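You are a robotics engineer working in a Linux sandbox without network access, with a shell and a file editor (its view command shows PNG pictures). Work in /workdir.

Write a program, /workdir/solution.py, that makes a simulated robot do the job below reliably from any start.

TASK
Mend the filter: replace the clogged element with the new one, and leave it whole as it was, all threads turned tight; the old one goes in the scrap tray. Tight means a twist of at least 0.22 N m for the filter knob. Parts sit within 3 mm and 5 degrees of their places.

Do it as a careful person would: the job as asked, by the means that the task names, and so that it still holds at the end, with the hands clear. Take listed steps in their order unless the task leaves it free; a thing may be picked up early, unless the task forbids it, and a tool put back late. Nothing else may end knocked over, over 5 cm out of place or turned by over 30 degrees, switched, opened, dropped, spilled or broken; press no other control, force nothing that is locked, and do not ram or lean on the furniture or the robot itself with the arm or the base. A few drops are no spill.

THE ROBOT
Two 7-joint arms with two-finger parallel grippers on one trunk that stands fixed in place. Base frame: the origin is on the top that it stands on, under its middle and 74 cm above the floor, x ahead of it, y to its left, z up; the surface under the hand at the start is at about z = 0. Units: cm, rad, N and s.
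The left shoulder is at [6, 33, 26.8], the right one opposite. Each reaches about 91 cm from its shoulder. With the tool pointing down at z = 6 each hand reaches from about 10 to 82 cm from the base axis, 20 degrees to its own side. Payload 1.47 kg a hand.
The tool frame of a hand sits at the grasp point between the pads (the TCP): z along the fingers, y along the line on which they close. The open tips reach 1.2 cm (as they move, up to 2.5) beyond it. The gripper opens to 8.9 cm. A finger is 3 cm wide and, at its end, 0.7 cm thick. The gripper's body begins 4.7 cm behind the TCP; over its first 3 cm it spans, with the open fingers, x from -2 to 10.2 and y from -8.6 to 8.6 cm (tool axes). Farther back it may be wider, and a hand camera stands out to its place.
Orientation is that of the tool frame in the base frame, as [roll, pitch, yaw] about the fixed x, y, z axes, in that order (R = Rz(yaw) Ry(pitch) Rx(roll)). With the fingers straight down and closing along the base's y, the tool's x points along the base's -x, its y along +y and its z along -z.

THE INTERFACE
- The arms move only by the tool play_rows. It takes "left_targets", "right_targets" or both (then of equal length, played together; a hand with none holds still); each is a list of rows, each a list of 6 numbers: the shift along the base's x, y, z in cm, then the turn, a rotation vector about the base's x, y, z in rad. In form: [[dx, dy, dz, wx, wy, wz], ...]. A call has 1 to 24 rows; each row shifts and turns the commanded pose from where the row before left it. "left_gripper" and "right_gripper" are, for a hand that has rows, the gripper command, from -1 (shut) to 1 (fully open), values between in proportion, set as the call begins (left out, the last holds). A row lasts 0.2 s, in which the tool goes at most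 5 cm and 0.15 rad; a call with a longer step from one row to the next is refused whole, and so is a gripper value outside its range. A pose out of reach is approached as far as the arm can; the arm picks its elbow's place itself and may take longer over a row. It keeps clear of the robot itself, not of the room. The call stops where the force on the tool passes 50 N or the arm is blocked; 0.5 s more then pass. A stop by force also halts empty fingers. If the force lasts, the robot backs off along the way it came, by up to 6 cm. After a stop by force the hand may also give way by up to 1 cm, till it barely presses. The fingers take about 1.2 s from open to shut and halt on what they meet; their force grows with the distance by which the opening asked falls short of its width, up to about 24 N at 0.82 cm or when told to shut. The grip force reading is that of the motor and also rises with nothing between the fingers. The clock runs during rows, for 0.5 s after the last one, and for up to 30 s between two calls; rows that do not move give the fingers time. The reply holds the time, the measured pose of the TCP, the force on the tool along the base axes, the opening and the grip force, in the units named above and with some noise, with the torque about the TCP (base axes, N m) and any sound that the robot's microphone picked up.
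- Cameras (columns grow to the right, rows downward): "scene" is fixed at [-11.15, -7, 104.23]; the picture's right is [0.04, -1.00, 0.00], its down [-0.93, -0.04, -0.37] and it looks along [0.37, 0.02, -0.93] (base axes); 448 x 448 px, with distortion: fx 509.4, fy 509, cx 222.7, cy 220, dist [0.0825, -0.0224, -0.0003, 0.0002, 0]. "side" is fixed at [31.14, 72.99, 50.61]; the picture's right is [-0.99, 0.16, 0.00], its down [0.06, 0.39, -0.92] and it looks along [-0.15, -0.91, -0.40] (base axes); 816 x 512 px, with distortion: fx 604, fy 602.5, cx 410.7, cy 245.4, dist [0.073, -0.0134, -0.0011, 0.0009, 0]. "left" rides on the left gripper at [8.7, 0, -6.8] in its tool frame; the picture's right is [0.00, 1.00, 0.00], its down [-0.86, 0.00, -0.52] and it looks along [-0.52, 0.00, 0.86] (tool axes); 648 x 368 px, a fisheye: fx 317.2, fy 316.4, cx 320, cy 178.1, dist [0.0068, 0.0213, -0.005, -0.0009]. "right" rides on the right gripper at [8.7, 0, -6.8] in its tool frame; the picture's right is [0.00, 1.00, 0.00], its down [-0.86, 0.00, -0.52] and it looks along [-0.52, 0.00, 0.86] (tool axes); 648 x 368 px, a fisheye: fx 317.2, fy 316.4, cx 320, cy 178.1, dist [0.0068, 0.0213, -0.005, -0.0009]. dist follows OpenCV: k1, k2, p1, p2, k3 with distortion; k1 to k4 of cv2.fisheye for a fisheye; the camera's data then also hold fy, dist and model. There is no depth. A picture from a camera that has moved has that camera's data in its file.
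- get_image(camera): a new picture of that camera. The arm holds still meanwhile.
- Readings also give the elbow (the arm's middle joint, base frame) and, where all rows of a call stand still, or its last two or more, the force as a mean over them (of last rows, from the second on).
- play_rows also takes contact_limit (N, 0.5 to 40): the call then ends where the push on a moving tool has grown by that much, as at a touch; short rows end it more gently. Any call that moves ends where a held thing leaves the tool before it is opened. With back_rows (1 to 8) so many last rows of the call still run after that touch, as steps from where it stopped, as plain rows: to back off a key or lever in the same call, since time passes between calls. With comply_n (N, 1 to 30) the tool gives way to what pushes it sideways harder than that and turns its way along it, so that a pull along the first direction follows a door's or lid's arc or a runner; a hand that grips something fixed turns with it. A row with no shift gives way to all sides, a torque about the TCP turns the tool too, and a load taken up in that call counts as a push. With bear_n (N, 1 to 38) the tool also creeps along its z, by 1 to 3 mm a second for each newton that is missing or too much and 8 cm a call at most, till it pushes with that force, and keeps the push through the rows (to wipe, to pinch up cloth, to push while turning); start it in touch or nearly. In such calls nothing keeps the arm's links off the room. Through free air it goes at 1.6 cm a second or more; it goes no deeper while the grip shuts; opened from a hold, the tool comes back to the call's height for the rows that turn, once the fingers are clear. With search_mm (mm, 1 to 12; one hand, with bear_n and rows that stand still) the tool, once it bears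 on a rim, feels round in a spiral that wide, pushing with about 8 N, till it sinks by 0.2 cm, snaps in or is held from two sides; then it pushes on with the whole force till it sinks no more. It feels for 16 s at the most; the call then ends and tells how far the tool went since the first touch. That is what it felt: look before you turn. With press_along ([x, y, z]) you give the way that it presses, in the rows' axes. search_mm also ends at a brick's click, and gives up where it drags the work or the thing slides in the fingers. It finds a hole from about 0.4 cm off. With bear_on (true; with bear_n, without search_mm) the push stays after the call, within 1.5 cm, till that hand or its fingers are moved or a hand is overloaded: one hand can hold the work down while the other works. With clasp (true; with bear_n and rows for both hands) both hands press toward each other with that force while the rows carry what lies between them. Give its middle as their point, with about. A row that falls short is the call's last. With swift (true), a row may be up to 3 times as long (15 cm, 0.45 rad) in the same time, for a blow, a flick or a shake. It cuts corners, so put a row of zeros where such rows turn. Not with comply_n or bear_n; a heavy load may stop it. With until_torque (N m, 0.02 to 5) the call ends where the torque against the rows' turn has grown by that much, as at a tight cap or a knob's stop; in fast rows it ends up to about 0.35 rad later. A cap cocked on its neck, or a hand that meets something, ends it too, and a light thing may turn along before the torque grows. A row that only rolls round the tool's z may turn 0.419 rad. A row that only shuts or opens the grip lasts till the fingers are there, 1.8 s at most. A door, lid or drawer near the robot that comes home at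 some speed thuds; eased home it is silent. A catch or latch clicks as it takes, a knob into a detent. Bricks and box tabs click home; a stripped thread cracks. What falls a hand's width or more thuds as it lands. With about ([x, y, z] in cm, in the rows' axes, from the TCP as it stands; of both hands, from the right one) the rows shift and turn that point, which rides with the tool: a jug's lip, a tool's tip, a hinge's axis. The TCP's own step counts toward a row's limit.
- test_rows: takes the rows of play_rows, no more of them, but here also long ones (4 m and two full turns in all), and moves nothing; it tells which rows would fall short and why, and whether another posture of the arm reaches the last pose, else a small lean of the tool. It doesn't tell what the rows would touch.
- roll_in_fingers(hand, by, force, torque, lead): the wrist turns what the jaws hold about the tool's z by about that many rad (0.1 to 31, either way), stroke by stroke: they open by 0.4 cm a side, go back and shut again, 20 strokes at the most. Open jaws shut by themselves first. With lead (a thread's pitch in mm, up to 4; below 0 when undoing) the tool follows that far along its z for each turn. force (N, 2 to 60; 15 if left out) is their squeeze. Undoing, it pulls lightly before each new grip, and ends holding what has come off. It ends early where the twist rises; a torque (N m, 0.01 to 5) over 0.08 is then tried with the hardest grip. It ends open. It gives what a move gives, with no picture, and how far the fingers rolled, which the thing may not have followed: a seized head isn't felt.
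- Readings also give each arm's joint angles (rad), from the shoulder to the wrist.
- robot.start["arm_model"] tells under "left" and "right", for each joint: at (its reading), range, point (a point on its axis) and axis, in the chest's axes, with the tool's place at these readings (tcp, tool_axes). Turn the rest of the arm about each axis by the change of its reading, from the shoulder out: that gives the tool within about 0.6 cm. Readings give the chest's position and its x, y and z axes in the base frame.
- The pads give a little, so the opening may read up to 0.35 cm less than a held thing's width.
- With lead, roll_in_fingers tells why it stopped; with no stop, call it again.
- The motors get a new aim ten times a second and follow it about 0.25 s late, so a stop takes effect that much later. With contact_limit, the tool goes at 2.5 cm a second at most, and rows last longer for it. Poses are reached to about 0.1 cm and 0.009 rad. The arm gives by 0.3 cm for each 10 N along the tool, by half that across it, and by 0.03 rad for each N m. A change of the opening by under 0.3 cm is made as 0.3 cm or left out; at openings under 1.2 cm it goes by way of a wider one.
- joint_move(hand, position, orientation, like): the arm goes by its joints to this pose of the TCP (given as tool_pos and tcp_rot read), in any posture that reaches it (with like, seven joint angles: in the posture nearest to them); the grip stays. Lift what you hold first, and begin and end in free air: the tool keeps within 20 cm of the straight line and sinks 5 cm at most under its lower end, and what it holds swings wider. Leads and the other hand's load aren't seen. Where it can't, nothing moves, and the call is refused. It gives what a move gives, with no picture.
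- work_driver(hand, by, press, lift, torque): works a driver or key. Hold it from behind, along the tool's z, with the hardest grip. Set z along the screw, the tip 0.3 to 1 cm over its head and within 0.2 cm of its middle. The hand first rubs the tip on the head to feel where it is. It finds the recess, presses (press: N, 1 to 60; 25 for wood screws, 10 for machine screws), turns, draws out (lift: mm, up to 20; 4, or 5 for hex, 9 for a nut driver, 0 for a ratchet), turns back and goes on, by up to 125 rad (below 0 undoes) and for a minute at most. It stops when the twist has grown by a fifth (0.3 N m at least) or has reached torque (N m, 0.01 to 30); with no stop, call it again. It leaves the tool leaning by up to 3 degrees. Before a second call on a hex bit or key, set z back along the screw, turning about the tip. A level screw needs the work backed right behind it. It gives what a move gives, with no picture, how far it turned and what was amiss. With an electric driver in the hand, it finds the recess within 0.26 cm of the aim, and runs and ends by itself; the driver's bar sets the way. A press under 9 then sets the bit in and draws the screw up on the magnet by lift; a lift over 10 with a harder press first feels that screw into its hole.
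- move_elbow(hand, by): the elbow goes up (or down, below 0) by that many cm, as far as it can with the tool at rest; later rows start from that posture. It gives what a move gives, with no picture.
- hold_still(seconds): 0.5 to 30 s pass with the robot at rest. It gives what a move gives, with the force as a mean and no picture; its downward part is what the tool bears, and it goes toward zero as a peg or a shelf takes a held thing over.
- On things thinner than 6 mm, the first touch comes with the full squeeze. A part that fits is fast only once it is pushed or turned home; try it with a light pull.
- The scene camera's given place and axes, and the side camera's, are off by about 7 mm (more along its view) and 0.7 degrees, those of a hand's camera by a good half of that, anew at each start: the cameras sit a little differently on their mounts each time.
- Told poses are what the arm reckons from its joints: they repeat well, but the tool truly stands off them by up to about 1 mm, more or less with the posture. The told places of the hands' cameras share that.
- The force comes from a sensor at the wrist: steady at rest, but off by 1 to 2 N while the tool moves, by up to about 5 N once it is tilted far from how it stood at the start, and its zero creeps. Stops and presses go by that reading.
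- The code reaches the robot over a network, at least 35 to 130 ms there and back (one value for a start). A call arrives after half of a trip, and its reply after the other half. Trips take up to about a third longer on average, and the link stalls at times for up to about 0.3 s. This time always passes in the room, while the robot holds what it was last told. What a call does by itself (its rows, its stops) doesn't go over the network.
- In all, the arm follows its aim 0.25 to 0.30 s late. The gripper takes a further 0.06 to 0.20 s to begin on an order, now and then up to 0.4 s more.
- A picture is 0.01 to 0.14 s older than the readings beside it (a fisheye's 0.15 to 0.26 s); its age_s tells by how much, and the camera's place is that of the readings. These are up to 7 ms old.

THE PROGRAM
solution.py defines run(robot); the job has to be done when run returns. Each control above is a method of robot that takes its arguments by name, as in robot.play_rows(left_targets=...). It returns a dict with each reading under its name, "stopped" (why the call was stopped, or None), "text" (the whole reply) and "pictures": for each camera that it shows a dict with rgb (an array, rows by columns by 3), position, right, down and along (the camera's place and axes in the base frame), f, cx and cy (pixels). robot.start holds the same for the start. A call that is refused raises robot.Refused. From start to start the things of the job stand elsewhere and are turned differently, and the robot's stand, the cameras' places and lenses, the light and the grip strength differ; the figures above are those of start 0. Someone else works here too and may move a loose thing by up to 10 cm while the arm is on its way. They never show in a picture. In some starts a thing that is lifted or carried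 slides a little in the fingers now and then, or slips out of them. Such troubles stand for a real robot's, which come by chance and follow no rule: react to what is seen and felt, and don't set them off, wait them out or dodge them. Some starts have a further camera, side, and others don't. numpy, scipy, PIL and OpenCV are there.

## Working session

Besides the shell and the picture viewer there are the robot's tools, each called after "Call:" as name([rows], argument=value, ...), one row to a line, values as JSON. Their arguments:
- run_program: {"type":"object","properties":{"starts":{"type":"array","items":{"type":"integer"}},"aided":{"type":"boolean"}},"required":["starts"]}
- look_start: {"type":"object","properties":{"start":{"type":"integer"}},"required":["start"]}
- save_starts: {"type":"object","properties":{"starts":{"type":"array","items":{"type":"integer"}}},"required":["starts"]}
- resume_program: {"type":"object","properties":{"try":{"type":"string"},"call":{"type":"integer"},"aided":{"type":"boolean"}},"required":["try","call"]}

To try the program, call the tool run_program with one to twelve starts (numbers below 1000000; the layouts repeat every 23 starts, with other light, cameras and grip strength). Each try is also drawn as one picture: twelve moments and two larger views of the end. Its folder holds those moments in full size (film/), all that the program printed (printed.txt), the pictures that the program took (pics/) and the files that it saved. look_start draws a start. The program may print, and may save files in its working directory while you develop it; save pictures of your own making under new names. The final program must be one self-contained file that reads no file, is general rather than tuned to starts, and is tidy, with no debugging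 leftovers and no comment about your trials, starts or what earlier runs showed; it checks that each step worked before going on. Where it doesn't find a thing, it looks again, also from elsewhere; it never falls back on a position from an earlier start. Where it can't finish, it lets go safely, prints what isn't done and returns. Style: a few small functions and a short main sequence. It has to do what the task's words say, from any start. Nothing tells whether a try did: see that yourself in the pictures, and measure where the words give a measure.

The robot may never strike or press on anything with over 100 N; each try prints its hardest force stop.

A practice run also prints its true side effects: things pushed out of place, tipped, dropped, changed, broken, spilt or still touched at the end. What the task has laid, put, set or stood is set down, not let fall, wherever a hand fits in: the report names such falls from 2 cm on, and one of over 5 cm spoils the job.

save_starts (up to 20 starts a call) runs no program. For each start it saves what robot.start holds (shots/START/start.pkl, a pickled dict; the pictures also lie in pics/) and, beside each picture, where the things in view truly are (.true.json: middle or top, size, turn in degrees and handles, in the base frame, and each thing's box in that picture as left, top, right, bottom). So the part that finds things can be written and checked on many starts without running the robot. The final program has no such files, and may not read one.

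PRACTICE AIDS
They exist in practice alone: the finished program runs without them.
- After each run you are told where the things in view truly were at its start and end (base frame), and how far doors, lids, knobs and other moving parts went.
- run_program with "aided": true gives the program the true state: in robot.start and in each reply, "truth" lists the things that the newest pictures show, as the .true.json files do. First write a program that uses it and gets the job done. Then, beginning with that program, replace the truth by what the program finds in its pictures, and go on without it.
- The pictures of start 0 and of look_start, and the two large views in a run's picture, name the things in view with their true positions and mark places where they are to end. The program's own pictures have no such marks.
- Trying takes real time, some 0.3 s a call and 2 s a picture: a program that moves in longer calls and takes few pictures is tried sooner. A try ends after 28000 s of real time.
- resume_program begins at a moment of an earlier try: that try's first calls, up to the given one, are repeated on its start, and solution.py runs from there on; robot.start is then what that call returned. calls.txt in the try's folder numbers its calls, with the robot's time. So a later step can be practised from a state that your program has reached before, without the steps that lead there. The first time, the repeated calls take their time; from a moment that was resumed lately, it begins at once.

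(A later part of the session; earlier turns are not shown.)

```bash
cd /workdir && sed -n 400,800p src.py
```

```text
    def follow(self, path, **options):
        stopped = self.play(self.rows(path), **options)
        if not stopped and norm(self.pose[:3] - path[-1, :3]) > 1:
            raise Mishap("the arm fell short")
        return stopped

    def move(self, pose, step=3, **options):
        return self.follow(self.path(pose, step), **options)

    def lower(self, pose):
        if pose[2] < self.pose[2] - 0.3 and self.move(pose, contact_limit=8):
            raise Mishap("something is in the way")

    def travel(self, pose):
        up, across, down = self.route(pose)
        if up[2] > self.pose[2] + 0.3:
            self.move(up)
        self.move(across)
        self.lower(down)

    def touch(self, pose):
        return self.move(pose, step=0.15, contact_limit=2.5)

    def turn(self, angle, lead=0.0, **options):
        count = int(abs(angle) / 0.3) + 1
        return self.play([[0, 0, lead * angle / count, 0, 0, angle / count]] * count, **options)

    def shut(self):
        self.play([STILL], **{f"{self.side}_gripper": -1})
        self.held = self.read("opening")

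    def open(self, command=1):
        self.held = 0
        self.play([STILL], **{f"{self.side}_gripper": command})

    def feel(self, z):
        """How much higher than z the half open fingers come to bear."""
        self.open()
        self.move(at(self.pose, z + TIPS + 1.5))
        self.open(0)
        self.touch(at(self.pose, z + TIPS - 1))
        excess = self.pose[2] - z - TIPS
        self.move(at(self.pose, z + TIPS + 1.5))
        self.release()
        return excess

    def let_go(self):
        """Lower what it holds until that is borne, open and rise."""
        if self.held:
            self.touch(at(self.pose, 2))
        self.release()

    def release(self):
        self.open()
        self.move(at(self.pose, max(self.pose[2], HOVER)))

    def back_off(self):
        """Rise; keep what it holds unless that is fast."""
        if not self.held or self.move(at(self.pose, max(self.pose[2], HOVER)), contact_limit=12):
            self.release()

    def stow(self):
        self.travel(np.array([30, 44 * self.sign, 34, 0, 0]))


# ---- The knob's thread ----

def comes_up(hand):
    """Whether the knob follows a light pull."""
    z = hand.pose[2]
    hand.play([[0, 0, 0.15, 0, 0, 0]] * 2 + [STILL])
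    risen = hand.pose[2] - z
    hand.play([[0, 0, -0.3, 0, 0, 0]])
    return risen > 0.15


def regrip(hand, point, twist):
    """Take the wing again, by half turns as near to that twist as may be."""
    hand.open()
    hand.turn(wrap(hand.twist, twist, pi) - hand.twist)
    hand.move(np.array([*point, hand.pose[3], 0]))
    hand.shut()


def unscrew(hand, point):
    for _ in range(STROKES + 6):
        angle = max(pi / 2 - hand.twist, 0)
        hand.turn(angle, LEAD)
        point = point + [0, 0, LEAD * angle]
        if comes_up(hand):
            return
        regrip(hand, point, -1)
    raise Mishap("it does not come off")


def torque(hand):
    hand.play([STILL])
    return hand.read("torque")[2]


def tighten(hand):
    for _ in range(20):
        hand.turn(-0.04)
        if np.mean([torque(hand) for _ in range(4)]) > TIGHT:
            return True
    return False


# ---- The job ----

class Job:
    def __init__(self, robot):
        self.left, self.right = Hand(robot, "left"), Hand(robot, "right")
        self.clear = 0                # how often the table was seen through each cell of each level
        self.poses = {}               # of the parts whose places are known
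        self.failed = []              # hand poses at which a step with the present part failed
        self.axis = self.wing = None  # the filter's, and the yaw of its knob
        self.tray = None              # its middle

    def look(self, hand, pose=None):
        if pose is not None:
            hand.travel(pose)
        view = View(hand.robot.get_image(camera=hand.side)["pictures"][hand.side], hand.error, hand.tint)
        hand.tint = view.tint
        self.clear += np.array([view.plan(view.masks["table"], z) > 0.9 for z in LEVELS])
        return view

    def seat(self, part):
        return np.array([*self.axis, part.seat, self.wing, 0, 0])

    def heights(self):
        """How high things stand on the grid; where the table was never seen behind them, they count as tall."""
        heights = ndimage.grey_opening(np.where(self.clear.T >= 2, LEVELS, 30.0).min(2).T, 3)
        heights[norm(GRID - self.axis, axis=2) < 1.5] = ROD
        for part, pose in self.poses.items():
            heights = np.maximum(heights, footprint(part, pose, 0.5) * body(part, pose)[:, 2].max())
        return heights

    def depths(self, points, poses, margin=0):
        """How far points of the tool frame come below the tops of things, at each hand pose."""
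        heights, points = ndimage.maximum_filter(self.heights(), 1 + int(2 * margin / CELL)), carried(points, poses)
        cells = (points[..., :2] - GRID[0, 0]).T / CELL
        return ndimage.map_coordinates(heights, cells, order=0, mode="nearest").T - points[..., 2]

    def choose(self, hand, poses, costs):
        """The index of the hand pose in reach that costs least and keeps the gripper clearest."""
        twists = abs(hand.polar(poses)[3])
        for failed in self.failed:
            costs = costs + 10 * (norm(poses[:, :2] - failed[:2], axis=1) < 5) * (abs(wrap(poses[:, 3] - failed[3])) < 1)
        for index in np.argsort(costs + self.depths(GRIPPER, poses).clip(0, 2).sum(1) + twists)[:300]:
            if twists[index] < 2.7 and hand.reaches(poses[index]):
                return index
        raise Mishap("it is out of reach")

    def calibrate(self, hand, part, pose):
        """Look at the part on the filter from both sides to learn its pose and the camera's error."""
        azimuth = hand.polar([*pose[:3], 0, 0])[1]
        for turn in (pi / 2, pi / 3):
            views = [self.look(hand, np.array([*pose[:2], z, azimuth + side * turn, 0]))
                     for side, z in ((1, 26), (1, 19), (-1, 19), (-1, 26))]
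            pose = calibrated(views, part, pose)
            if min(view.slide(part, pose, 0)[0] for view in views) > 0.55:
                hand.error = views[0].error
                return pose
        raise Mishap(f"the {part.name} is not clearly seen")

    def survey(self, hand):
        return [self.look(hand, lookout) for lookout in hand.lookouts()]

    def search(self, hand, part):
        """Look for the part from all sides; places at which a step has failed count for less."""
        views, seat = self.survey(hand), self.seat(part)
        poses = [seat, *(view.guess(part, seat[:3], (0, 0), 1) for view in views), *candidates(views, part)]
        pose = max(poses, key=lambda pose: (support(views, part, pose).sum() + 0.1)
                   * 0.7 ** sum(norm(pose[:2] - failed[:2]) < 5 for failed in self.failed))
        return refine([*compress(views, support(views, part, pose))], part, pose, pose[4] % pi and [0, 1, 2, 3, 4])

    def confirm(self, hand, part, pose):
        """The part's pose as seen from nearby; after failures a poorer match will do."""
        view = self.look(hand)
        pose = refine([view], part, view.slide(part, pose, 1.5)[1])
        if view.slide(part, pose, 0)[0] < 0.58 - 0.05 * min(len(self.failed), 4):
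            raise Mishap("it is no longer where it was")
        return pose

    def take(self, hand, part, pose):
        """Grip the part. Tells whether it is held squarely, and the lean that sets it upright."""
        mounted = norm(pose[:2] - self.axis) < 2.5
        if mounted:
            pose = np.array([*self.axis, part.seat, pose[3], 0, 0])
        poses, leans, tilts = grips(part, pose)
        index = self.choose(hand, poses, 8 * poses[:, 4] + 15 * tilts)
        for height in (HOVER, 0):
            hand.travel(drawn_back(grips(part, pose)[0][index], height))
            if not mounted:
                pose = self.confirm(hand, part, pose)
        grip = grips(part, pose)[0][index]
        hand.move(grip)
        hand.shut()
        hand.load = frames(grip[None]).apply(body(part, pose) - grip[:3], inverse=True)
        square = not (pose[4] or grip[4])
        if hand.held < 1 or square and not -0.5 < hand.held - part.width < 0.3:
            hand.held = 0
            raise Mishap("the fingers missed it")
        if not mounted:
            self.clear += 2 * footprint(part, pose, 1.5)
        elif part is KNOB:
            unscrew(hand, grip[:3])
        return square, None if square else leans[index]

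    def carry(self, hand, pose):
        """Take the load to over that hand pose, no higher than it takes to clear what is on the way."""
        path = hand.path(at(pose, hand.pose[2]), 2)
        points = np.vstack([GRIPPER, *(hand.load * [share, share, 1] for share in (0, 0.5, 1))])
        ceiling = np.maximum(path[:, 2] - carried(hand.load, path)[..., 2].min(1) + ROD + 2, HOVER)
        needed = np.minimum(path[:, 2] + self.depths(points, path, 2).max(1) + 2, ceiling)
        steps = np.arange(len(path))
        path[:, 2] = (needed - 3 * abs(steps - steps[:, None])).max(1)
        hand.move(path[0])
        hand.follow(path)

    def set_down(self, hand, pose):
        """Carry the load to that place and lower it until it is borne."""
        self.carry(hand, pose)
        hand.lower(at(pose, pose[2] + 2 - carried(hand.load, pose[None])[..., 2].min()))
        if not hand.touch(at(pose, 1.5)):
            raise Mishap("nothing bears it")
        hand.release()

    def put_aside(self, hand, part, lean=None):
        """Set the part down on free table: as it stands or, with the forearm out of the way, at that lean."""
        room = ndimage.distance_transform_edt(self.heights() == 0)[::4, ::4] * CELL
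        spots = GRID[::4, ::4]
        radius = norm(spots - hand.shoulder, axis=2)
        free = (room > 5) & (radius > (24 if lean is None else 30)) & (radius < 54) & (spots[..., 0] > 15)
        free &= hand.sign * (spots[..., 1] - self.axis[1]) > 10
        costs = 3 * np.maximum(8.5 - room[free], 0) + 0.3 * norm(spots[free] - hand.pose[:2], axis=1)
        poses = np.array([[*spot, part.grasp, yaw, lean or 0] for spot in spots[free] for yaw in YAWS])
        costs = np.repeat(costs, len(YAWS)) + (lean is not None) * 30 * abs(abs(hand.polar(poses)[3]) - 1.7)
        pose = poses[self.choose(hand, poses, costs)]
        self.set_down(hand, pose)
        if lean is None:
            self.poses[part] = np.array([*pose[:2], 0, pose[3] + pi / 2, 0, 0])
        return True

    def find_tray(self, hand):
        for _ in OFFSETS:
            middles = [middle for middle in map(View.tray, self.survey(hand)) if middle is not None]
            if middles:
                self.tray = self.look(hand, np.array([*np.median(middles, axis=0), HOVER + 3, 0, 0])).tray()
            if self.tray is not None:
                return
        raise Mishap("the tray is not seen")

    def put_in_tray(self, hand, part):
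        """Set the part down in the tray's middle, and look whether the tray is still round it."""
        place = self.tray
        self.set_down(hand, np.array([*place, part.grasp, 0, hand.pose[4]]))
        self.tray = self.look(hand, np.array([*place, HOVER + 3, 0, 0])).tray()
        if self.tray is None:
            self.find_tray(hand)
        return norm(self.tray - place) < 3.5

    def fit(self, hand, part):
        """Lower the part over the rod, feeling for the way, and check the height at which it sits."""
        home = self.seat(part)[2] + part.grasp
        if norm(hand.pose[:2] - self.axis) > 1:
            poses = grips(part, self.seat(part))[0][::2]
            pose = at(poses[self.choose(hand, poses, 0)], ROD + 2 + part.grasp)
            self.carry(hand, pose)
            hand.lower(pose)
        hand.touch(at(hand.pose, home - 1.2))
        for margin in (0.25, 2):
            if hand.pose[2] > home + margin:
                hand.play([STILL] * 2, bear_n=5, search_mm=6)
        if hand.pose[2] > home + 2:
            raise Mishap("it does not go over the rod")
        self.poses[part] = self.seat(part)
        if abs(hand.feel(part.seat + part.ledge)) > 0.3:
            raise Mishap("it does not sit")
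        return True

    def screw_on(self, hand, part):
        """Set the knob on the rod and turn it until it is tight, which has to take the whole thread."""
        start = np.array([*self.axis, HOVER, self.wing + pi / 2 + BITE, 0])
        start[3] = wrap(start[3], hand.polar(start)[1] + 1, pi)
        self.carry(hand, start)
        hand.touch(at(start, part.seat + part.grasp))
        point = np.array([*self.axis, hand.pose[2]])
        for stroke in range(STROKES + 6):
            angle = -2 - hand.twist
            if hand.turn(angle, LEAD, until_torque=0.12) and tighten(hand):
                hand.release()
                return stroke >= STROKES - 2
            point = point + [0, 0, LEAD * angle]
            if stroke == 0 and comes_up(hand):
                return False
            regrip(hand, point, 1)
        raise Mishap("it does not get tight")

    def bring(self, hand, part, deliver):
        """Take the part and deliver it; one that sits badly in the fingers is set down and taken anew."""
        self.failed, lean = [], None
        for attempt in range(12):
            try:
                if attempt:
                    hand.back_off()
                if hand.held:
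                    self.put_aside(hand, part, lean)
                pose, lean = self.poses.pop(part) if part in self.poses else self.search(hand, part), None
                if part is OLD and norm(pose[:2] - self.tray) < 6:
                    return
                square, lean = self.take(hand, part, pose)
                if (square or part is OLD) and deliver(hand, part):
                    return
            except Mishap as mishap:
                print(f"The {part.name}: {mishap}.")
                self.failed.append(hand.pose)
        raise Mishap(f"the {part.name} could not be brought to its place")

    def find_filter(self):
        self.right.stow()
        for _ in OFFSETS:
            views = self.survey(self.left)
            poses = [view.guess(KNOB, (*place, KNOB.seat), (0, 0), 5) for place, view in sightings(views, "green", 2, 4)]
            scores = [support(views, KNOB, pose, 1.2).sum() for pose in poses]
            if max(scores, default=0) > 0.7:
                pose = self.calibrate(self.left, KNOB, poses[np.argmax(scores)])
                self.axis, self.wing = pose[:2], pose[3]
                self.poses = {part: self.seat(part) for part in (OLD, PLATE, HOOD, KNOB)}
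                return
        raise Mishap("the filter is not seen")

    def open_filter(self):
        for part in (KNOB, HOOD, PLATE):
            self.bring(self.left, part, self.put_aside)
        self.left.stow()

    def scrap_old_element(self):
        self.find_tray(self.right)
        self.calibrate(self.right, OLD, self.seat(OLD))
        self.bring(self.right, OLD, self.put_in_tray)
        self.right.stow()

    def fit_new_element(self):
        self.bring(self.left, NEW, self.fit)

    def close_filter(self):
        for part in (PLATE, HOOD):
            self.bring(self.left, part, self.fit)
        self.bring(self.left, KNOB, self.screw_on)
        self.left.stow()


def run(robot):
    job = Job(robot)
    steps = [job.find_filter, job.open_filter, job.scrap_old_element, job.fit_new_element, job.close_filter]
    try:
        while steps:
            steps[0]()
            steps.pop(0)
    except (Mishap, robot.Refused) as trouble:
        print(f"Stopped: {trouble}. Not done: {', '.join(step.__name__.replace('_', ' ') for step in steps)}.")
        for hand in (job.left, job.right):
            with suppress(Mishap, robot.Refused):
                hand.let_go()
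```

```bash
cd /workdir && cat dev/build.py dev/hook.py dev/inj_drop.py dev/drops.py dev/lg.py; ls dev runs
```

```text
import sys
inject=open(sys.argv[1]).read() if len(sys.argv)>1 else ''
open('solution.py','w').write(open('src.py').read()+open('dev/hook.py').read().replace('#INJECT',inject))


# ======== dev hook (never in the final program) ========
import pickle, time, traceback
np.set_printoptions(suppress=True, precision=2, linewidth=200)
LOG, TRUTH, STATE = [], {}, dict(t=0, tag='')
NAMES = {KNOB: 'filter knob', HOOD: 'filter hood', PLATE: 'hold-down plate', NEW: 'new element', OLD: 'clogged element'}
_print, F = print, None
def print(*a): _print(f"{STATE['t']:.0f}", *a, file=F, flush=True)
def note(r):
    STATE['t'] = r.get('t', STATE['t'])
    for t in r.get('truth') or []: TRUTH[t['name']] = t
    extra = [l for l in r['text'].split('\n') if not l.startswith(('t:', 'left_', 'right_', 'chest', 'taken', 'head', 'truth')) and 'joints allow' not in l and (l not in STATE.setdefault('said', set()) or not l.startswith(('hardest', 'stops so'))) and 'as was asked' not in l]
    STATE.setdefault('said', set()).update(extra)
    if extra: print('   >>', [e[:110] for e in extra])
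class Spy:
    def __init__(s, robot): s.robot, s.start, s.Refused, s.tests = robot, robot.start, robot.Refused, 0
    def play_rows(s, **k):
        r = s.robot.play_rows(**k); note(r); return r
    def test_rows(s, **k):
        s.tests += 1; return s.robot.test_rows(**k)
    def get_image(s, camera):
        r = s.robot.get_image(camera=camera)
        for t in r.get('truth') or []: TRUTH[t['name']] = t
        LOG.append(dict(tag=STATE['tag'], t=STATE['t'], side=camera, pic={k: v for k, v in r['pictures'][camera].items() if k != 'rgb'}, truth=r.get('truth')))
        return r
def truth(part):
    t = TRUTH.get(NAMES[part]); return t and f"truth {t['centre']} yaw {t['yaw']} tilt {t['tilt']}"
def spy(cls, name, after):
    inner = getattr(cls, name)
    def outer(self, *a, **k):
        old = STATE['tag']; STATE['tag'] = name + ''.join(' ' + x.name for x in a if isinstance(x, Part)); t0 = time.process_time()
        try: r = inner(self, *a, **k)
        finally: tag, STATE['tag'] = STATE['tag'], old
        text = after(self, a, r)
        if text: print(tag, text, f'cpu {time.process_time() - t0:.1f}' if time.process_time() - t0 > 2 else '')
        return r
    setattr(cls, name, outer)
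def mid(part, pose):
    b = body(part, pose); return (b.min(0) + b.max(0)) / 2
def after_cal(j, a, r):
    LOG[-1]['cal'] = (a[0].error, a[0].tint); return f"{r[[0, 1, 3]]} error {a[0].error[:3]} {np.degrees(a[0].error[3:])} {truth(a[1])}"
spy(Job, 'calibrate', after_cal)
spy(Job, 'search', lambda j, a, r: f"{r} mid {mid(a[1], r)} {truth(a[1])}")
spy(Job, 'confirm', lambda j, a, r: f"{r} shift {(r - a[2])[[0, 1, 3]]} {truth(a[1])}")
def after_choose(j, a, r):
    n, a[0].robot.tests = a[0].robot.tests, 0; return f"{a[1][r]} twist {a[0].polar(a[1][r])[3]:.2f} of {len(a[1])} tests {n}"
spy(Job, 'choose', after_choose)
spy(Job, 'take', lambda j, a, r: f"{r} held {a[0].held} at {a[0].pose}")
spy(Job, 'fit', lambda j, a, r: f"{r}")
spy(Job, 'screw_on', lambda j, a, r: f"{r} yaw {np.degrees(a[0].pose[3]):.0f} wing {np.degrees(j.wing):.0f}")
spy(Job, 'put_in_tray', lambda j, a, r: f"{r} {a[0].pose} {truth(OLD)} tray {TRUTH.get('scrap tray', {}).get('centre')}")
spy(Hand, 'touch', lambda h, a, r: f"{r} z {h.pose[2]:.2f} to {a[0][2]:.2f}")
spy(Hand, 'feel', lambda h, a, r: f"{a[0]:.1f} excess {r:.2f}")
spy(Job, 'find_tray', lambda j, a, r: f"{j.tray} {TRUTH.get('scrap tray', {}).get('centre')}")
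_f = Hand.follow
def follow(self, path, **o):
    if STATE['tag'] == 'carry' and len(path) > 2 and norm(path[0, :2] - path[-1, :2]) > 1: print('carry z', path[:, 2].round().astype(int))
    return _f(self, path, **o)
Hand.follow = follow
spy(Job, 'carry', lambda j, a, r: '')
_torque = torque
def torque(hand):
    STATE.setdefault('T', []).append(float(_torque(hand))); return STATE['T'][-1]
_heights = Job.heights
def heights(self):
    h = _heights(self); STATE.setdefault('H', []).append(h.astype(np.float16)); return h
Job.heights = heights
#INJECT
_run = run
def run(robot):
    global F
    F = open('log.txt', 'w')
    try: _run(Spy(robot))
    except Exception: print('CRASH', traceback.format_exc()); _print('CRASH')
    finally:
        print('torques', np.array(STATE.get('T', [])[-8:]), len(STATE.get('T', [])) // 4); print('END')
        pickle.dump(LOG, open('log.pkl', 'wb')); np.savez_compressed('heights.npz', np.array(STATE.get('H', [])))
import random
DROPS = dict(per_bring=2, chance=1.0, give_up=4)
_take, _follow, _bring, _carry = Job.take, Hand.follow, Job.bring, Job.carry
def take(self, hand, part, pose):
    STATE['arm'] = None; STATE['misses'] += 1
    if STATE['misses'] > DROPS['give_up']: raise GiveUp()
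    r = _take(self, hand, part, pose)
    STATE['misses'] = 0
    if r[0] and STATE['drops'] < DROPS['per_bring'] and random.random() < DROPS['chance']: STATE['arm'] = 'soon'
    return r
def carry(self, hand, pose):
    if STATE.get('arm'): STATE['arm'] = 1 if random.random() < 0.15 else 2
    _carry(self, hand, pose)
def follow(self, path, **o):
    if STATE.get('arm') in (1, 2) and self.held:
        STATE['arm'] -= 1
        if STATE['arm'] == 0:
            STATE['drops'] += 1; rows = self.rows(path); k = random.randrange(len(rows))
            if k: self.play(rows[:k])
            print('DROP', STATE['part'], 'at', self.pose); self.held = 0
            self.play(rows[k:k + 4], **{self.side + '_gripper': 1}); raise Mishap('dropped on purpose')
    return _follow(self, path, **o)
class GiveUp(Exception): pass
def bring(self, hand, part, deliver):
    STATE.update(drops=0, misses=0, part=part.name)
    try: _bring(self, hand, part, deliver); print('BROUGHT', part.name)
    except (GiveUp, Mishap):
        print('LOST', part.name, truth(part)); STATE['arm'] = None
        hand.let_go()
Job.take, Hand.follow, Job.bring, Job.carry = take, follow, bring, carry
import sys,re,glob,numpy as np
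short=dict([('it is no longer where it was','C'),('something is in the way','W'),('the fingers missed it','M'),('it is out of reach','R'),('it slipped out of the fingers','S'),('it does not sit','sit'),('it does not go over the rod','rod')])
for r in sorted(glob.glob('runs/%s_*'%sys.argv[1])):
    T=open(r+'/log.txt').read().split('\n'); 
    ax=[l for l in T if 'calibrate knob' in l]
    if not ax: print(r,'no filter'); continue
    ax=np.array(eval(re.search(r'truth (\[.*?\])',ax[0])[1]))[:2]; out=[]; cur=None; last=None
    for l in T:
        m=re.search(r'search (.*?) \[(.*?)\] mid \[(.*?)\] (?:truth (\[.*?\]) yaw \S+ tilt (\d+))?',l)
        if 'DROP' in l or ('slipped' in l):
            cur=[l.split()[0],l.split()[2][:5]]; out.append(cur); last=None
        elif cur is None: continue
        elif m and m[4]:
            c=np.array(eval(m[4])); mid=np.array(m[3].split(),float); p=np.array(m[2].split(),float)
            key=(tuple(np.round(c)),m[5])
            if key!=last: cur.append(f"({c[0]-ax[0]:.0f},{c[1]-ax[1]:.0f},{c[2]:.1f})t{m[5]}"); last=key
            d=np.linalg.norm(mid[:2]-c[:2]); cur.append('far' if d>3 else f"{np.degrees(p[4]):.0f}"+("'" if p[5] else ''))
        elif m: cur.append('unseen')
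        elif ' The ' in l and 'purpose' not in l: k=l.split(': ',1)[1].rstrip('.'); cur.append(short.get(k,k[:40]))
        elif ' take ' in l: cur.append('OK' if 'True' in l else 'turn')
        elif 'LOST' in l: cur.append('LOST'); cur=None
        elif 'BROUGHT' in l: cur=None
    print(r[5:],ax,[l for l in T if 'Stopped' in l or 'CRASH' in l])
    for o in out:
        if len(o)==5 and o[-1]=='OK' and len(sys.argv)>2: continue
        print('  ',' '.join(o))
import sys,re
run,a,b=sys.argv[1],float(sys.argv[2]),float(sys.argv[3])
for l in open(f'runs/{run}/log.txt'):
    m=re.match(r'(\d+) ',l)
    if m and a<=int(m[1])<=b and 'heard' not in l: print(re.sub(r' +',' ',re.sub(r'cpu \S+|np.float64| of \d+ tests|approached as far as the arm can: ','',l.rstrip()))[:190])
dev:
anom.py
bare.py
bare2.py
base.py
build.py
c_el.pkl
c_hood.pkl
c_knob.pkl
c_plate.pkl
cal.pkl
cases.pkl
cases.py
col.py
col2.py
crops.py
data.py
dbg1.py
dbg2.py
dbg3.py
drops.py
ev1.py
ev2.py
ev3.py
ev3_0.pkl
ev3_1.pkl
ev3r.py
ev4.py
ev5.py
ev6.py
ev7.py
ev8.py
ev9.py
f0.py
f1.py
f2.out
f2.py
geo.py
geo2.py
hm2.py
hmap.py
hook.py
inj_drop.py
lg.py
lib0.py
masks.py
mont.py
over.py
own.pkl
sol_022.py
src_v1.py
src_v2.py
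src_v3.py
src_v4.py
t1.py
t2.py
t3.py
t4.py
vis.py
vis_a.py

runs:
003_start0
004_start0
005_start0
006_start0
007_start0
008_start0
009_start0
010_start0
011_start0
012_start4
013_start1
014_start3
014_start5
014_start6
014_start7
014_start8
014_start9
015_start11
015_start12
015_start14
015_start15
015_start16
015_start17
015_start19
015_start20
015_start21
015_start22
015_start3
015_start6
016_start1
017_start22
018_start0
018_start10
018_start13
018_start18
018_start2
018_start4
019_start0
019_start10
019_start2
019_start4
020_start0
020_start1
020_start10
020_start11
020_start12
020_start3
020_start4
020_start5
020_start6
020_start7
020_start8
020_start9
021_start13
021_start14
021_start15
021_start16
021_start17
021_start18
021_start19
021_start2
021_start20
021_start21
021_start22
021_start8
022_start23
022_start24
022_start25
022_start26
022_start27
022_start28
022_start29
022_start30
022_start31
022_start32
022_start33
022_start34
023_start23
024_start25
```

```bash
cd /workdir && python dev/drops.py 022; cat runs/024_start25/log.txt | cut -c1-200 | tail -40
```

```text
022_start23 [22.3  0. ] []
   204 knob (1,15,0.9)t102 97 turn (14,32,0.9)t102 104 W 101 W 107 turn (14,30,0.9)t102 96 turn
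   465 knob: (15,29,0.9)t102 101 turn (14,28,0.9)t102 97 turn 99 C (15,22,0.9)t102 103 turn (14,34,1.5)t0 0 W LOST
   746 hood (10,23,4.7)t148 151 turn (13,34,4.1)t90 89 turn (13,38,5.1)t9 0 C 9 turn (14,36,4.5)t0 0 OK
   1008 hood (12,36,4.5)t0 0 OK
   1074 plate (-0,0,9.7)t0 0 turn (8,14,0.8)t0 0 OK
   1184 plate (7,14,0.8)t0 0 OK
   1227 plate (8,15,0.8)t0 0 OK
   1348 old (6,-10,2.8)t0 0 OK
   1390 old (7,-14,2.8)t0 0 OK the arm fell short OK the arm fell short OK the arm fell short OK
   1694 new (-4,45,2.8)t90 90 C 90 turn (7,53,2.8)t90 91 turn (10,48,2.8)t0 0 OK
   1886 new (15,21,2.8)t0 0 OK
   1977 plate (13,23,0.8)t0 0 OK
   2024 plate (13,22,0.8)t0 0 OK
   2113 hood (11,14,4.5)t0 0 OK
   2156 hood (8,15,4.5)t0 0 OK
022_start24 [32.3  5. ] ['786 Stopped: the old element is not clearly seen. Not done: scrap old element, fit new element, close filter.']
   198 knob (4,9,1.1)t83 93 W 86 W far C far M 90 LOST
   407 hood (2,-0,9.4)t30 far R far C far R 146 M far LOST
022_start25 [22.3 -5. ] []
   212 knob (1,15,0.9)t102 109 turn the arm fell short stopped in row 9 (left hand): the arm wa stopped in row 1 (left hand): the arm wa stopped in row 2 (left hand): the arm wa stopped in row 3 (left hand): the arm wa stopped in row 3 (left hand): the arm wa (7,8,1.5)t0 0 OK
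   347 knob (8,10,1.5)t0 0 W 0 W far C LOST
   459 hood (-3,49,4.2)t90 91 R 88 R 88 R 91 R 87 LOST
   597 plate (2,18,0.8)t0 0 OK
   636 plate (2,18,0.8)t0 far M 0 OK
   796 old (7,-15,2.8)t0 0 OK
   840 old (6,-33,3.2)t90 91
   902 new (18,3,2.8)t90 92 turn W (16,21,2.8)t0 0 OK
   1020 new (11,3,2.8)t90 87 turn (16,14,2.8)t90 94 C 88 turn (16,19,2.8)t0 0 OK
   1301 plate (6,11,0.8)t180 180 turn W (10,-3,0.8)t180 far M far R 180 the arm fell short far M far LOST
   1844 knob (12,16,1.5)t0 0 OK
   1888 knob (12,16,1.5)t0 0 OK
022_start26 [22.3  5. ] ['668 Stopped: the arm fell short. Not done: open filter, scrap old element, fit new element, close filter.']
   198 knob (10,15,1.5)t0 0 OK
   240 knob (10,15,1.5)t0 0 OK
   307 hood (0,0,7.9)t0 0 OK
   354 hood (15,13,4.5)t0 0 OK
   492 plate (8,47,0.8)t0 0 OK
   539 plate (-2,45,0.8)t180 180 turn the arm fell short the arm fell short the arm fell short the arm fell short the arm fell short the arm fell short the arm fell short the arm fell short LOST
022_start27 [27.3 10. ] ['829 Stopped: the old element is not clearly seen. Not done: scrap old element, fit new element, close filter.']
   196 knob (0,0,14.6)t0 0 M 0 M 0 M far M far LOST
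   408 hood: (0,0,7.9)t0 0 OK stopped in row 3 (left hand): the force 
   457 hood: (0,0,7.9)t0 far C far R far C far R far LOST
022_start28 [27.3  5. ] []
   203 knob (15,17,0.9)t102 100 turn
   255 knob: (5,11,0.9)t102 101 turn
   309 knob: (16,25,0.9)t102 104 turn (13,32,1.5)t0 0 W 0 OK
   454 knob (13,33,1.5)t0 0 OK
   526 hood (14,6,4.2)t90 91 turn
   583 hood: (0,-19,4.1)t90 91 C 90 turn (20,27,4.1)t90 91 turn (4,44,4.5)t0 0 C (0,48,4.5)t0 0 OK
   842 hood (-0,48,4.5)t0 0 OK
   910 plate (16,15,0.8)t180 180 turn stopped in row 7 (left hand): the arm wa stopped in row 4 (left hand): the arm wa (19,13,2.4)t51 far M far R far C far R far LOST
   1156 old (6,-10,2.8)t0 0 OK
   1200 old (5,-30,3.2)t0 0
   1258 new (11,10,2.8)t90 91 turn (13,21,2.8)t90 91 turn (13,20,2.8)t90 87 turn (13,12,2.8)t0 0 OK
   1453 new (12,11,2.8)t0 0 OK
   1640 plate (14,9,0.8)t0 0 OK
   1680 plate (14,9,0.8)t0 0 OK
   1772 hood (11,22,4.5)t0 0 OK
   1804 hood: (11,22,4.5)t0 0 OK sit OK sit OK
   2000 knob: (22,31,0.9)t102 100 C far W 100 W 101 W far LOST
022_start29 [27.3 10. ] ['1555 Stopped: the arm fell short. Not done: fit new element, close filter.']
   193 knob (12,10,1.7)t68 103 W (12,10,1.5)t62 far R far M 101 C far LOST
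   374 hood (-5,18,4.5)t180 180 turn (8,22,4.2)t90 89 W 90 C 91 turn (15,24,4.1)t90 89 turn (14,28,4.5)t0 0 OK
   693 hood (4,15,4.7)t148 146 turn (9,26,4.2)t90 88 W 89 W 89 W 89 W LOST
   934 plate (5,8,1.7)t23 22 W far M 23 W 22 W far LOST
   1182 old (5,-30,3.2)t0 0
   1246 new (6,19,2.8)t0 0 OK
   1289 new (13,1,2.8)t90 91 W 85 turn (9,18,2.7)t90 89 turn (9,17,2.8)t90 89 turn the arm fell short the arm fell short the arm fell short the arm fell short the arm fell short the arm fell short LOST
022_start30 [22.3  0. ] ['794 Stopped: the old element is not clearly seen. Not done: scrap old element, fit new element, close filter.']
   201 knob (0,0,14.6)t0 0 M 0 M 0 M 0 M far LOST
   448 hood (1,1,9.4)t30 far R far R far C far R far LOST
022_start31 [22.3  0. ] []
   206 knob (9,17,7.0)t0 far M far C far R far R far LOST
   380 hood (1,1,9.4)t30 far W far R far R far R far LOST
   816 plate (13,34,0.8)t0 0 OK
   862 plate LOST
   980 new (9,18,2.8)t0 0 OK
   1020 new (7,12,2.8)t0 0 C (14,9,2.8)t0 0 OK
   1173 plate (10,14,0.8)t0 0 OK
   1220 plate (19,2,0.8)t180 180 turn W W (9,15,0.8)t180 180 turn (16,28,0.8)t0 0 W 0 OK
   1506 hood (4,59,4.5)t0 81 C 0 OK
   1582 hood (7,58,4.5)t0 0 OK
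   1767 knob (12,16,1.5)t0 0 OK
   1813 knob (18,8,1.5)t180 180 turn W (15,22,1.5)t180 far R far M 180 turn (15,25,0.9)t102 103 turn the arm fell short (16,30,1.5)t0 0 W 0 W LOST
022_start32 [32.3  0. ] ['685 Stopped: the old element is not clearly seen. Not done: scrap old element, fit new element, close filter.']
   209 knob (-11,8,1.5)t0 0 OK
   252 knob (-11,9,1.5)t0 0 OK
   320 hood (1,1,9.4)t30 135 M (1,2,9.4)t30 far C far R 29 M the arm fell short (1,1,9.4)t29 far LOST
022_start33 [27.3  0. ] ['729 Stopped: the arm fell short. Not done: open filter, scrap old element, fit new element, close filter.']
   211 knob (0,0,14.6)t0 0 M 0 M 0 M far M far LOST
   434 hood (12,18,4.7)t148 150 turn (14,35,4.2)t90 90 turn (15,38,4.5)t0 0 OK
   615 hood (-8,55,4.2)t90 91 turn the arm fell short the arm fell short the arm fell short the arm fell short the arm fell short the arm fell short the arm fell short LOST
022_start34 [27.3  5. ] ['754 Stopped: the arm fell short. Not done: open filter, scrap old element, fit new element, close filter.']
   216 knob (6,12,1.5)t0 0 OK
   267 knob (4,23,0.9)t102 106 C 99 C 107 C 103 C 99 LOST
   459 hood (6,12,4.1)t90 91 turn (11,28,4.2)t90 90 turn (11,24,4.5)t0 0 OK
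   637 hood (-2,37,4.7)t148 148 turn the arm fell short the arm fell short the arm fell short the arm fell short the arm fell short the arm fell short the arm fell short LOSTcat: runs/024_start25/log.txt: No such file or directory
```

```bash
cd /workdir && python dev/drops.py 020; cat runs/020_start0/log.txt | cut -c1-170 | head -90
```

```text
020_start0 [22.3  0. ] []
020_start1 [32.3  5. ] []
020_start10 [27.3  0. ] []
   225 knob: (3,22,1.5)t0 0 OK OK OK OK (-12,11,2.8)t0 0 OK C (-11,54,0.8)t0 180 C 180 C 180 C 180 C 180 C 180 turn C (-10,57,0.8)t0 180 turn OK OK OK
020_start11 [27.3  5. ] []
020_start12 [27.3  5. ] []
   341 old (-1,0,6.9)t1 0 C 0 OK (2,30,2.8)t0 0 OK OK OK OK OK
020_start3 [22.3  5. ] []
020_start4 [27.3 10. ] []
   224 hood: (0,37,4.5)t0 0 OK
   268 hood: (3,40,4.5)t0 0 OK OK OK (-17,12,2.8)t0 0 turn OK OK
   542 plate (-11,46,0.8)t0 180 C 180 turn OK OK
   695 hood: (-6,44,4.2)t90 90 turn (-12,47,4.5)t0 far M 0 OK OK
020_start5 [27.3  5. ] []
020_start6 [27.3 10. ] ['848 Stopped: the hood could not be brought to its place. Not done: close filter.']
   448 hood: (4,30,4.2)t90 90 turn (4,25,4.5)t0 0 OK
   614 hood: (18,14,4.7)t148 far M far M far M far M far M far M
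020_start7 [22.3  0. ] []
runs/020_start8 no filter
020_start9 [32.3  0. ] []
   266 plate (13,41,0.8)t0 180 W 0 OK OK (9,30,2.8)t0 0 OK
   462 new (6,10,3.1)t9 0 C 0 OK OK OK C (18,36,4.5)t0 0 W 0 OK OK
75 calibrate knob [22.39  0.08 -0.  ] error [ 0.   -0.21  0.52] [-0.08 -0.36 -0.06] truth [22.3, 0.0, 14.0] yaw -90.0 tilt 0 
75 choose [22.39  0.08 16.3  -1.57  0.  ] twist -0.46 of 4 tests 13 
230 take knob (True, np.float64(0.0)) held 1.27 at [22.37  0.05 16.98  0.46  0.  ] 
230 choose [32.   24.    3.8   5.89  0.  ] twist -0.06 of 3024 tests 1 
245 touch True z 3.83 to 1.80 
249 choose [22.39  0.08 13.65  5.11  0.  ] twist -0.07 of 32 tests 1 
259 take hood (True, np.float64(0.0)) held 3.32 at [22.4   0.03 13.63 -1.18  0.01] 
259 choose [30.   36.   10.25  0.    0.  ] twist -0.12 of 2496 tests 1 
275 touch True z 10.26 to 8.25 
278 choose [22.39  0.08 11.8   5.11  0.  ] twist -0.07 of 32 tests 1 
290 take plate (True, np.float64(0.0)) held 2.05 at [22.37  0.01 11.73 -1.18 -0.  ] 
290 choose [24.   52.    2.9   0.79  0.  ] twist -0.03 of 1904 tests 1 
308 touch True z 2.80 to 0.90 
332 calibrate old element [22.14 -0.06  0.03] error [-0.22  0.11 -0.15] [ 0.07 -0.02  0.  ] truth [22.3, 0.0, 6.2] yaw -90.0 tilt 0 
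332 choose [22.39  0.08  8.8   1.18  0.  ] twist 0.07 of 32 tests 1 
345 take old element (True, np.float64(0.0)) held 5.56 at [22.41  0.13  8.77  1.18 -0.  ] 
349 tray [ 26. -34.] 
352 tray [ 25. -33.] 
363 touch True z 5.80 to 3.80 
367 tray [ 25.5 -33. ] 
367 put_in_tray old element True [ 25.01 -33.01  24.07  -0.    -0.  ] truth [24.8, -33.0, 3.2] yaw -158.0 tilt 0 tray [25.8, -33.0, 1.8] 
389 search new element [18.75 22.    0.    0.    0.    0.  ] mid [18.75 22.    2.75] truth [18.7, 21.7, 2.8] yaw -18.0 tilt 0 
389 choose [18.75 22.    5.4   4.71  0.45] twist -0.86 of 32 tests 19 
398 confirm new element [18.76 21.61  0.    0.    0.    0.  ] shift [ 0.01 -0.38  0.  ] truth [18.7, 21.7, 2.8] yaw -18.0 tilt 0 
406 The new element: it is no longer where it was.
428 search new element [27.79 17.61  0.    0.    0.    0.  ] mid [27.79 17.61  2.75] truth [27.7, 17.3, 2.8] yaw -15.0 tilt 0 
428 choose [27.79 17.61  5.4   5.5   0.  ] twist -0.17 of 32 tests 7 
434 confirm new element [27.83 17.24  0.    0.    0.    0.  ] shift [ 0.04 -0.37  0.  ] truth [27.7, 17.3, 2.8] yaw -15.0 tilt 0 
441 confirm new element [27.67 17.33  0.    0.    0.    0.  ] shift [-0.16  0.09  0.  ] truth [27.7, 17.3, 2.8] yaw -15.0 tilt 0 
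444 take new element (True, np.float64(0.0)) held 5.59 at [27.69 17.31  5.39 -0.79 -0.  ] 
444 choose [22.39  0.08  8.8   5.11  0.  ] twist -0.07 of 16 tests 1 
468 touch True z 9.21 to 8.20 
485    >> ['the left tool went since the first touch: [0.03, -0.2, 0.02]']
489 fit new element True 
489 choose [24.   52.    2.9   0.79  0.  ] twist -0.03 of 32 tests 1 
494 confirm plate [23.93 52.19  0.    2.36  0.    0.  ] shift [-0.07  0.19  0.  ] truth [24.1, 51.9, 0.8] yaw 23.0 tilt 0 
503 confirm plate [24.05 51.9   0.    2.36  0.    0.  ] shift [ 0.12 -0.29  0.  ] truth [24.1, 51.9, 0.8] yaw 23.0 tilt 0 
506 take plate (True, np.float64(0.0)) held 2.05 at [24.07 51.89  2.89  0.79  0.01] 
506 choose [22.39  0.08 11.8   5.11  0.  ] twist -0.07 of 16 tests 1 
526 touch True z 11.83 to 11.20 
529 fit plate True 
529 choose [30.   36.   10.25  0.    0.  ] twist -0.12 of 32 tests 1 
533 confirm hood [30.13 36.16  0.    1.57  0.    0.  ] shift [0.13 0.16 0.  ] truth [30.1, 36.0, 4.5] yaw -22.0 tilt 0 
539 confirm hood [30.   36.05  0.    1.57  0.    0.  ] shift [-0.13 -0.11  0.  ] truth [30.1, 36.0, 4.5] yaw -22.0 tilt 0 
542 take hood (True, np.float64(0.0)) held 3.32 at [30.02 36.09 10.25  0.    0.  ] 
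542 choose [22.39  0.08 13.65  5.11  0.  ] twist -0.07 of 16 tests 1 
566 touch True z 13.67 to 13.05 
569 fit hood True 
569 choose [32.   24.    3.8   5.89  0.  ] twist -0.06 of 4 tests 1 
572 confirm knob [32.12 23.96  0.    7.45  0.    0.  ] shift [ 0.12 -0.04 -0.01] truth [32.0, 23.9, 1.5] yaw 157.0 tilt 0 
581 confirm knob [31.99 23.95  0.    7.46  0.    0.  ] shift [-0.14 -0.01  0.01] truth [32.0, 23.9, 1.5] yaw 157.0 tilt 0 
584 take knob (True, np.float64(0.0)) held 1.32 at [32.01 23.86  3.86 -0.4  -0.  ] 
596 touch True z 16.98 to 16.30 
710    >> ['stopped in row 6 (left hand): the torque grew by the amount asked; the commanded pose is now the measured one']
772 screw_on knob True yaw -93 wing -0 
776 torques [0.4  0.38 0.27 0.3  0.58 0.43 0.34 0.25] 14
776 END
```

```bash
cd /workdir && python dev/lg.py 022_start23 200 720 | grep -v "carry z" | cut -c1-170
```

```text
201 take knob (True, None) held 1.29 at [22.32 0.05 17.09 0.46 0. ]
201 choose [30. 16. 3.8 5.11 0. ] twist -0.56 1
204 DROP knob at [28.79 10.96 21.02 -0.67 0.01]
206 The knob: dropped on purpose.
227 search knob [24.27 16.67 1.01 4.25 1.7 0. ] mid [23.35 15.11 0.92] truth [23.6, 15.4, 0.9] yaw -26.0 tilt 102 
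227 choose [22.99 14.1 2.9 10.14 0. ] twist -1.59 7
238 confirm knob [24.21 16.72 1.01 4.24 1.7 0. ] shift [-0.06 0.05 -0.01] truth [23.6, 15.4, 0.9] yaw -26.0 tilt 102
246 confirm knob [24.26 16.72 1.01 4.24 1.7 0. ] shift [0.06 0.01 0. ] truth [23.6, 15.4, 0.9] yaw -26.0 tilt 102
250 take knob (False, (-1.35)) held 4.67 at [22.97 14.16 2.88 -2.44 0. ]
258 choose [36. 36. 3.8 4.71 -1.35] twist -1.67 1
273 touch True z 3.59 to 1.50
298 search knob [35.44 32.89 1.08 5.21 1.82 0. ] mid [36.42 31.36 0.92] truth [36.1, 31.6, 0.9] yaw 29.0 tilt 102 
298 choose [36.79 30.42 2.9 5.21 0.5 ] twist -0.99 7
308 confirm knob [35.34 32.82 1.08 5.21 1.82 0. ] shift [-0.11 -0.07 -0. ] truth [36.1, 31.6, 0.9] yaw 29.0 tilt 102
316 The knob: something is in the way.
338 search knob [35.43 32.86 1.12 5.21 1.77 0. ] mid [36.41 31.31 1. ] truth [36.1, 31.6, 0.9] yaw 29.0 tilt 102 
338 choose [36.79 30.36 2.9 5.21 0.5 ] twist -0.99 7
347 confirm knob [35.46 32.74 1.12 5.2 1.77 0. ] shift [ 0.03 -0.11 -0.01] truth [36.1, 31.6, 0.9] yaw 29.0 tilt 102
355 The knob: something is in the way.
377 search knob [35.41 32.81 1.14 5.22 1.87 0. ] mid [36.38 31.3 0.9 ] truth [36.1, 31.6, 0.9] yaw 29.0 tilt 102 
377 choose [36.75 30.38 2.9 8.36 0. ] twist 2.16 7
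384 confirm knob [35.48 32.79 1.14 5.2 1.87 0. ] shift [ 0.06 -0.02 -0.01] truth [36.1, 31.6, 0.9] yaw 29.0 tilt 102
394 confirm knob [35.5 32.48 1.14 5.2 1.87 0. ] shift [ 0.03 -0.31 0. ] truth [36.1, 31.6, 0.9] yaw 29.0 tilt 102
398 take knob (False, (0.5)) held 4.39 at [36.81 30.08 2.87 2.06 -0. ]
405 choose [36. 30. 3.8 1.57 0.5 ] twist 1.67 1
414 touch True z 3.84 to 1.50
437 search knob [36.09 30.99 0.92 4.74 1.67 0. ] mid [36.15 29.5 0.86] truth [36.0, 29.5, 0.9] yaw 2.0 tilt 102 
437 choose [36.17 28.1 2.9 10.24 0.5 ] twist -2.17 7
450 confirm knob [36.11 30.96 0.92 4.72 1.67 0. ] shift [ 0.02 -0.03 -0.02] truth [36.0, 29.5, 0.9] yaw 2.0 tilt 102
460 confirm knob [36.07 31.09 0.92 4.73 1.67 0. ] shift [-0.04 0.14 0.01] truth [36.0, 29.5, 0.9] yaw 2.0 tilt 102
464 take knob (False, (-1.2119966192508231)) held 4.12 at [36.06 28.18 2.88 -2.34 0.5 ]
465 >> ['stopped in row 1 (left hand): the held thing left the tool; the commanded pose is now the measured one']
465 The knob: it slipped out of the fingers.
490 search knob [36.93 30.4 1.14 4.89 1.77 0. ] mid [37.3 28.88 1.01] truth [37.1, 29.0, 0.9] yaw 11.0 tilt 102 
490 choose [37.44 27.61 2.9 8.03 0. ] twist 1.92 7
498 confirm knob [36.83 30.5 1.14 4.89 1.77 0. ] shift [-0.09 0.1 0. ] truth [37.1, 29.0, 0.9] yaw 11.0 tilt 102
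507 confirm knob [36.8 30.33 1.14 4.9 1.77 0. ] shift [-0.04 -0.18 0.01] truth [37.1, 29.0, 0.9] yaw 11.0 tilt 102
510 take knob (False, (0.5)) held 4.39 at [37.34 27.62 2.9 1.76 -0. ]
518 choose [36. 28. 3.8 1.57 0.5 ] twist 1.74 1
527 touch True z 3.73 to 1.50
550 search knob [36.04 29.02 0.9 4.7 1.7 0. ] mid [36.02 27.57 0.82] truth [36.0, 27.6, 0.9] yaw 0.0 tilt 102 
550 choose [36.02 26.15 2.9 7.85 0. ] twist 1.79 7
558 confirm knob [36.05 29.03 0.9 4.69 1.7 0. ] shift [ 0.01 0.01 -0.01] truth [36.0, 27.6, 0.9] yaw 0.0 tilt 102
568 confirm knob [36.11 28.85 0.9 4.68 1.7 0. ] shift [ 0.06 -0.18 -0.01] truth [36.0, 27.6, 0.9] yaw 0.0 tilt 102
571 take knob (False, (0.5)) held 4.44 at [36.09 25.99 2.91 1.54 0. ]
579 choose [36. 28. 3.8 1.57 0.5 ] twist 1.74 1
588 touch True z 3.85 to 1.50
610 search knob [36. 28.89 1. 4.75 1.72 0. ] mid [36.07 27.43 0.91] truth [36.0, 27.5, 0.9] yaw 2.0 tilt 102 
610 choose [36.1 26.03 2.9 7.89 0. ] twist 1.83 7
618 confirm knob [35.99 28.87 1. 4.75 1.72 0. ] shift [-0.01 -0.02 0. ] truth [36.0, 27.5, 0.9] yaw 2.0 tilt 102
627 The knob: it is no longer where it was.
651 search knob [37.06 23.48 1.13 4.71 1.79 0. ] mid [37.06 22.08 0.99] truth [37.0, 22.1, 0.9] yaw 0.0 tilt 102 
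651 choose [37.06 20.65 2.9 4.71 0.5 ] twist -1.19 7
662 confirm knob [37.02 23.53 1.13 4.71 1.79 0. ] shift [-0.04 0.05 -0. ] truth [37.0, 22.1, 0.9] yaw 0.0 tilt 102
671 confirm knob [37.04 23.74 1.13 4.69 1.79 0. ] shift [ 0.02 0.21 -0.03] truth [37.0, 22.1, 0.9] yaw 0.0 tilt 102
674 take knob (False, (-1.2874668056172993)) held 4.44 at [37.02 20.88 2.94 -1.6 0.5 ]
682 choose [36. 36. 3.8 4.71 -1.29] twist -1.67 1
691 touch True z 2.96 to 1.50
716 search knob [36.04 33.96 0. 4.71 0. 0. ] mid [36.04 33.96 1.5 ] truth [36.0, 33.9, 1.5] yaw 0.0 tilt 0 
716 choose [36.04 33.96 3.8 6.28 0. ] twist -0.03 7
```

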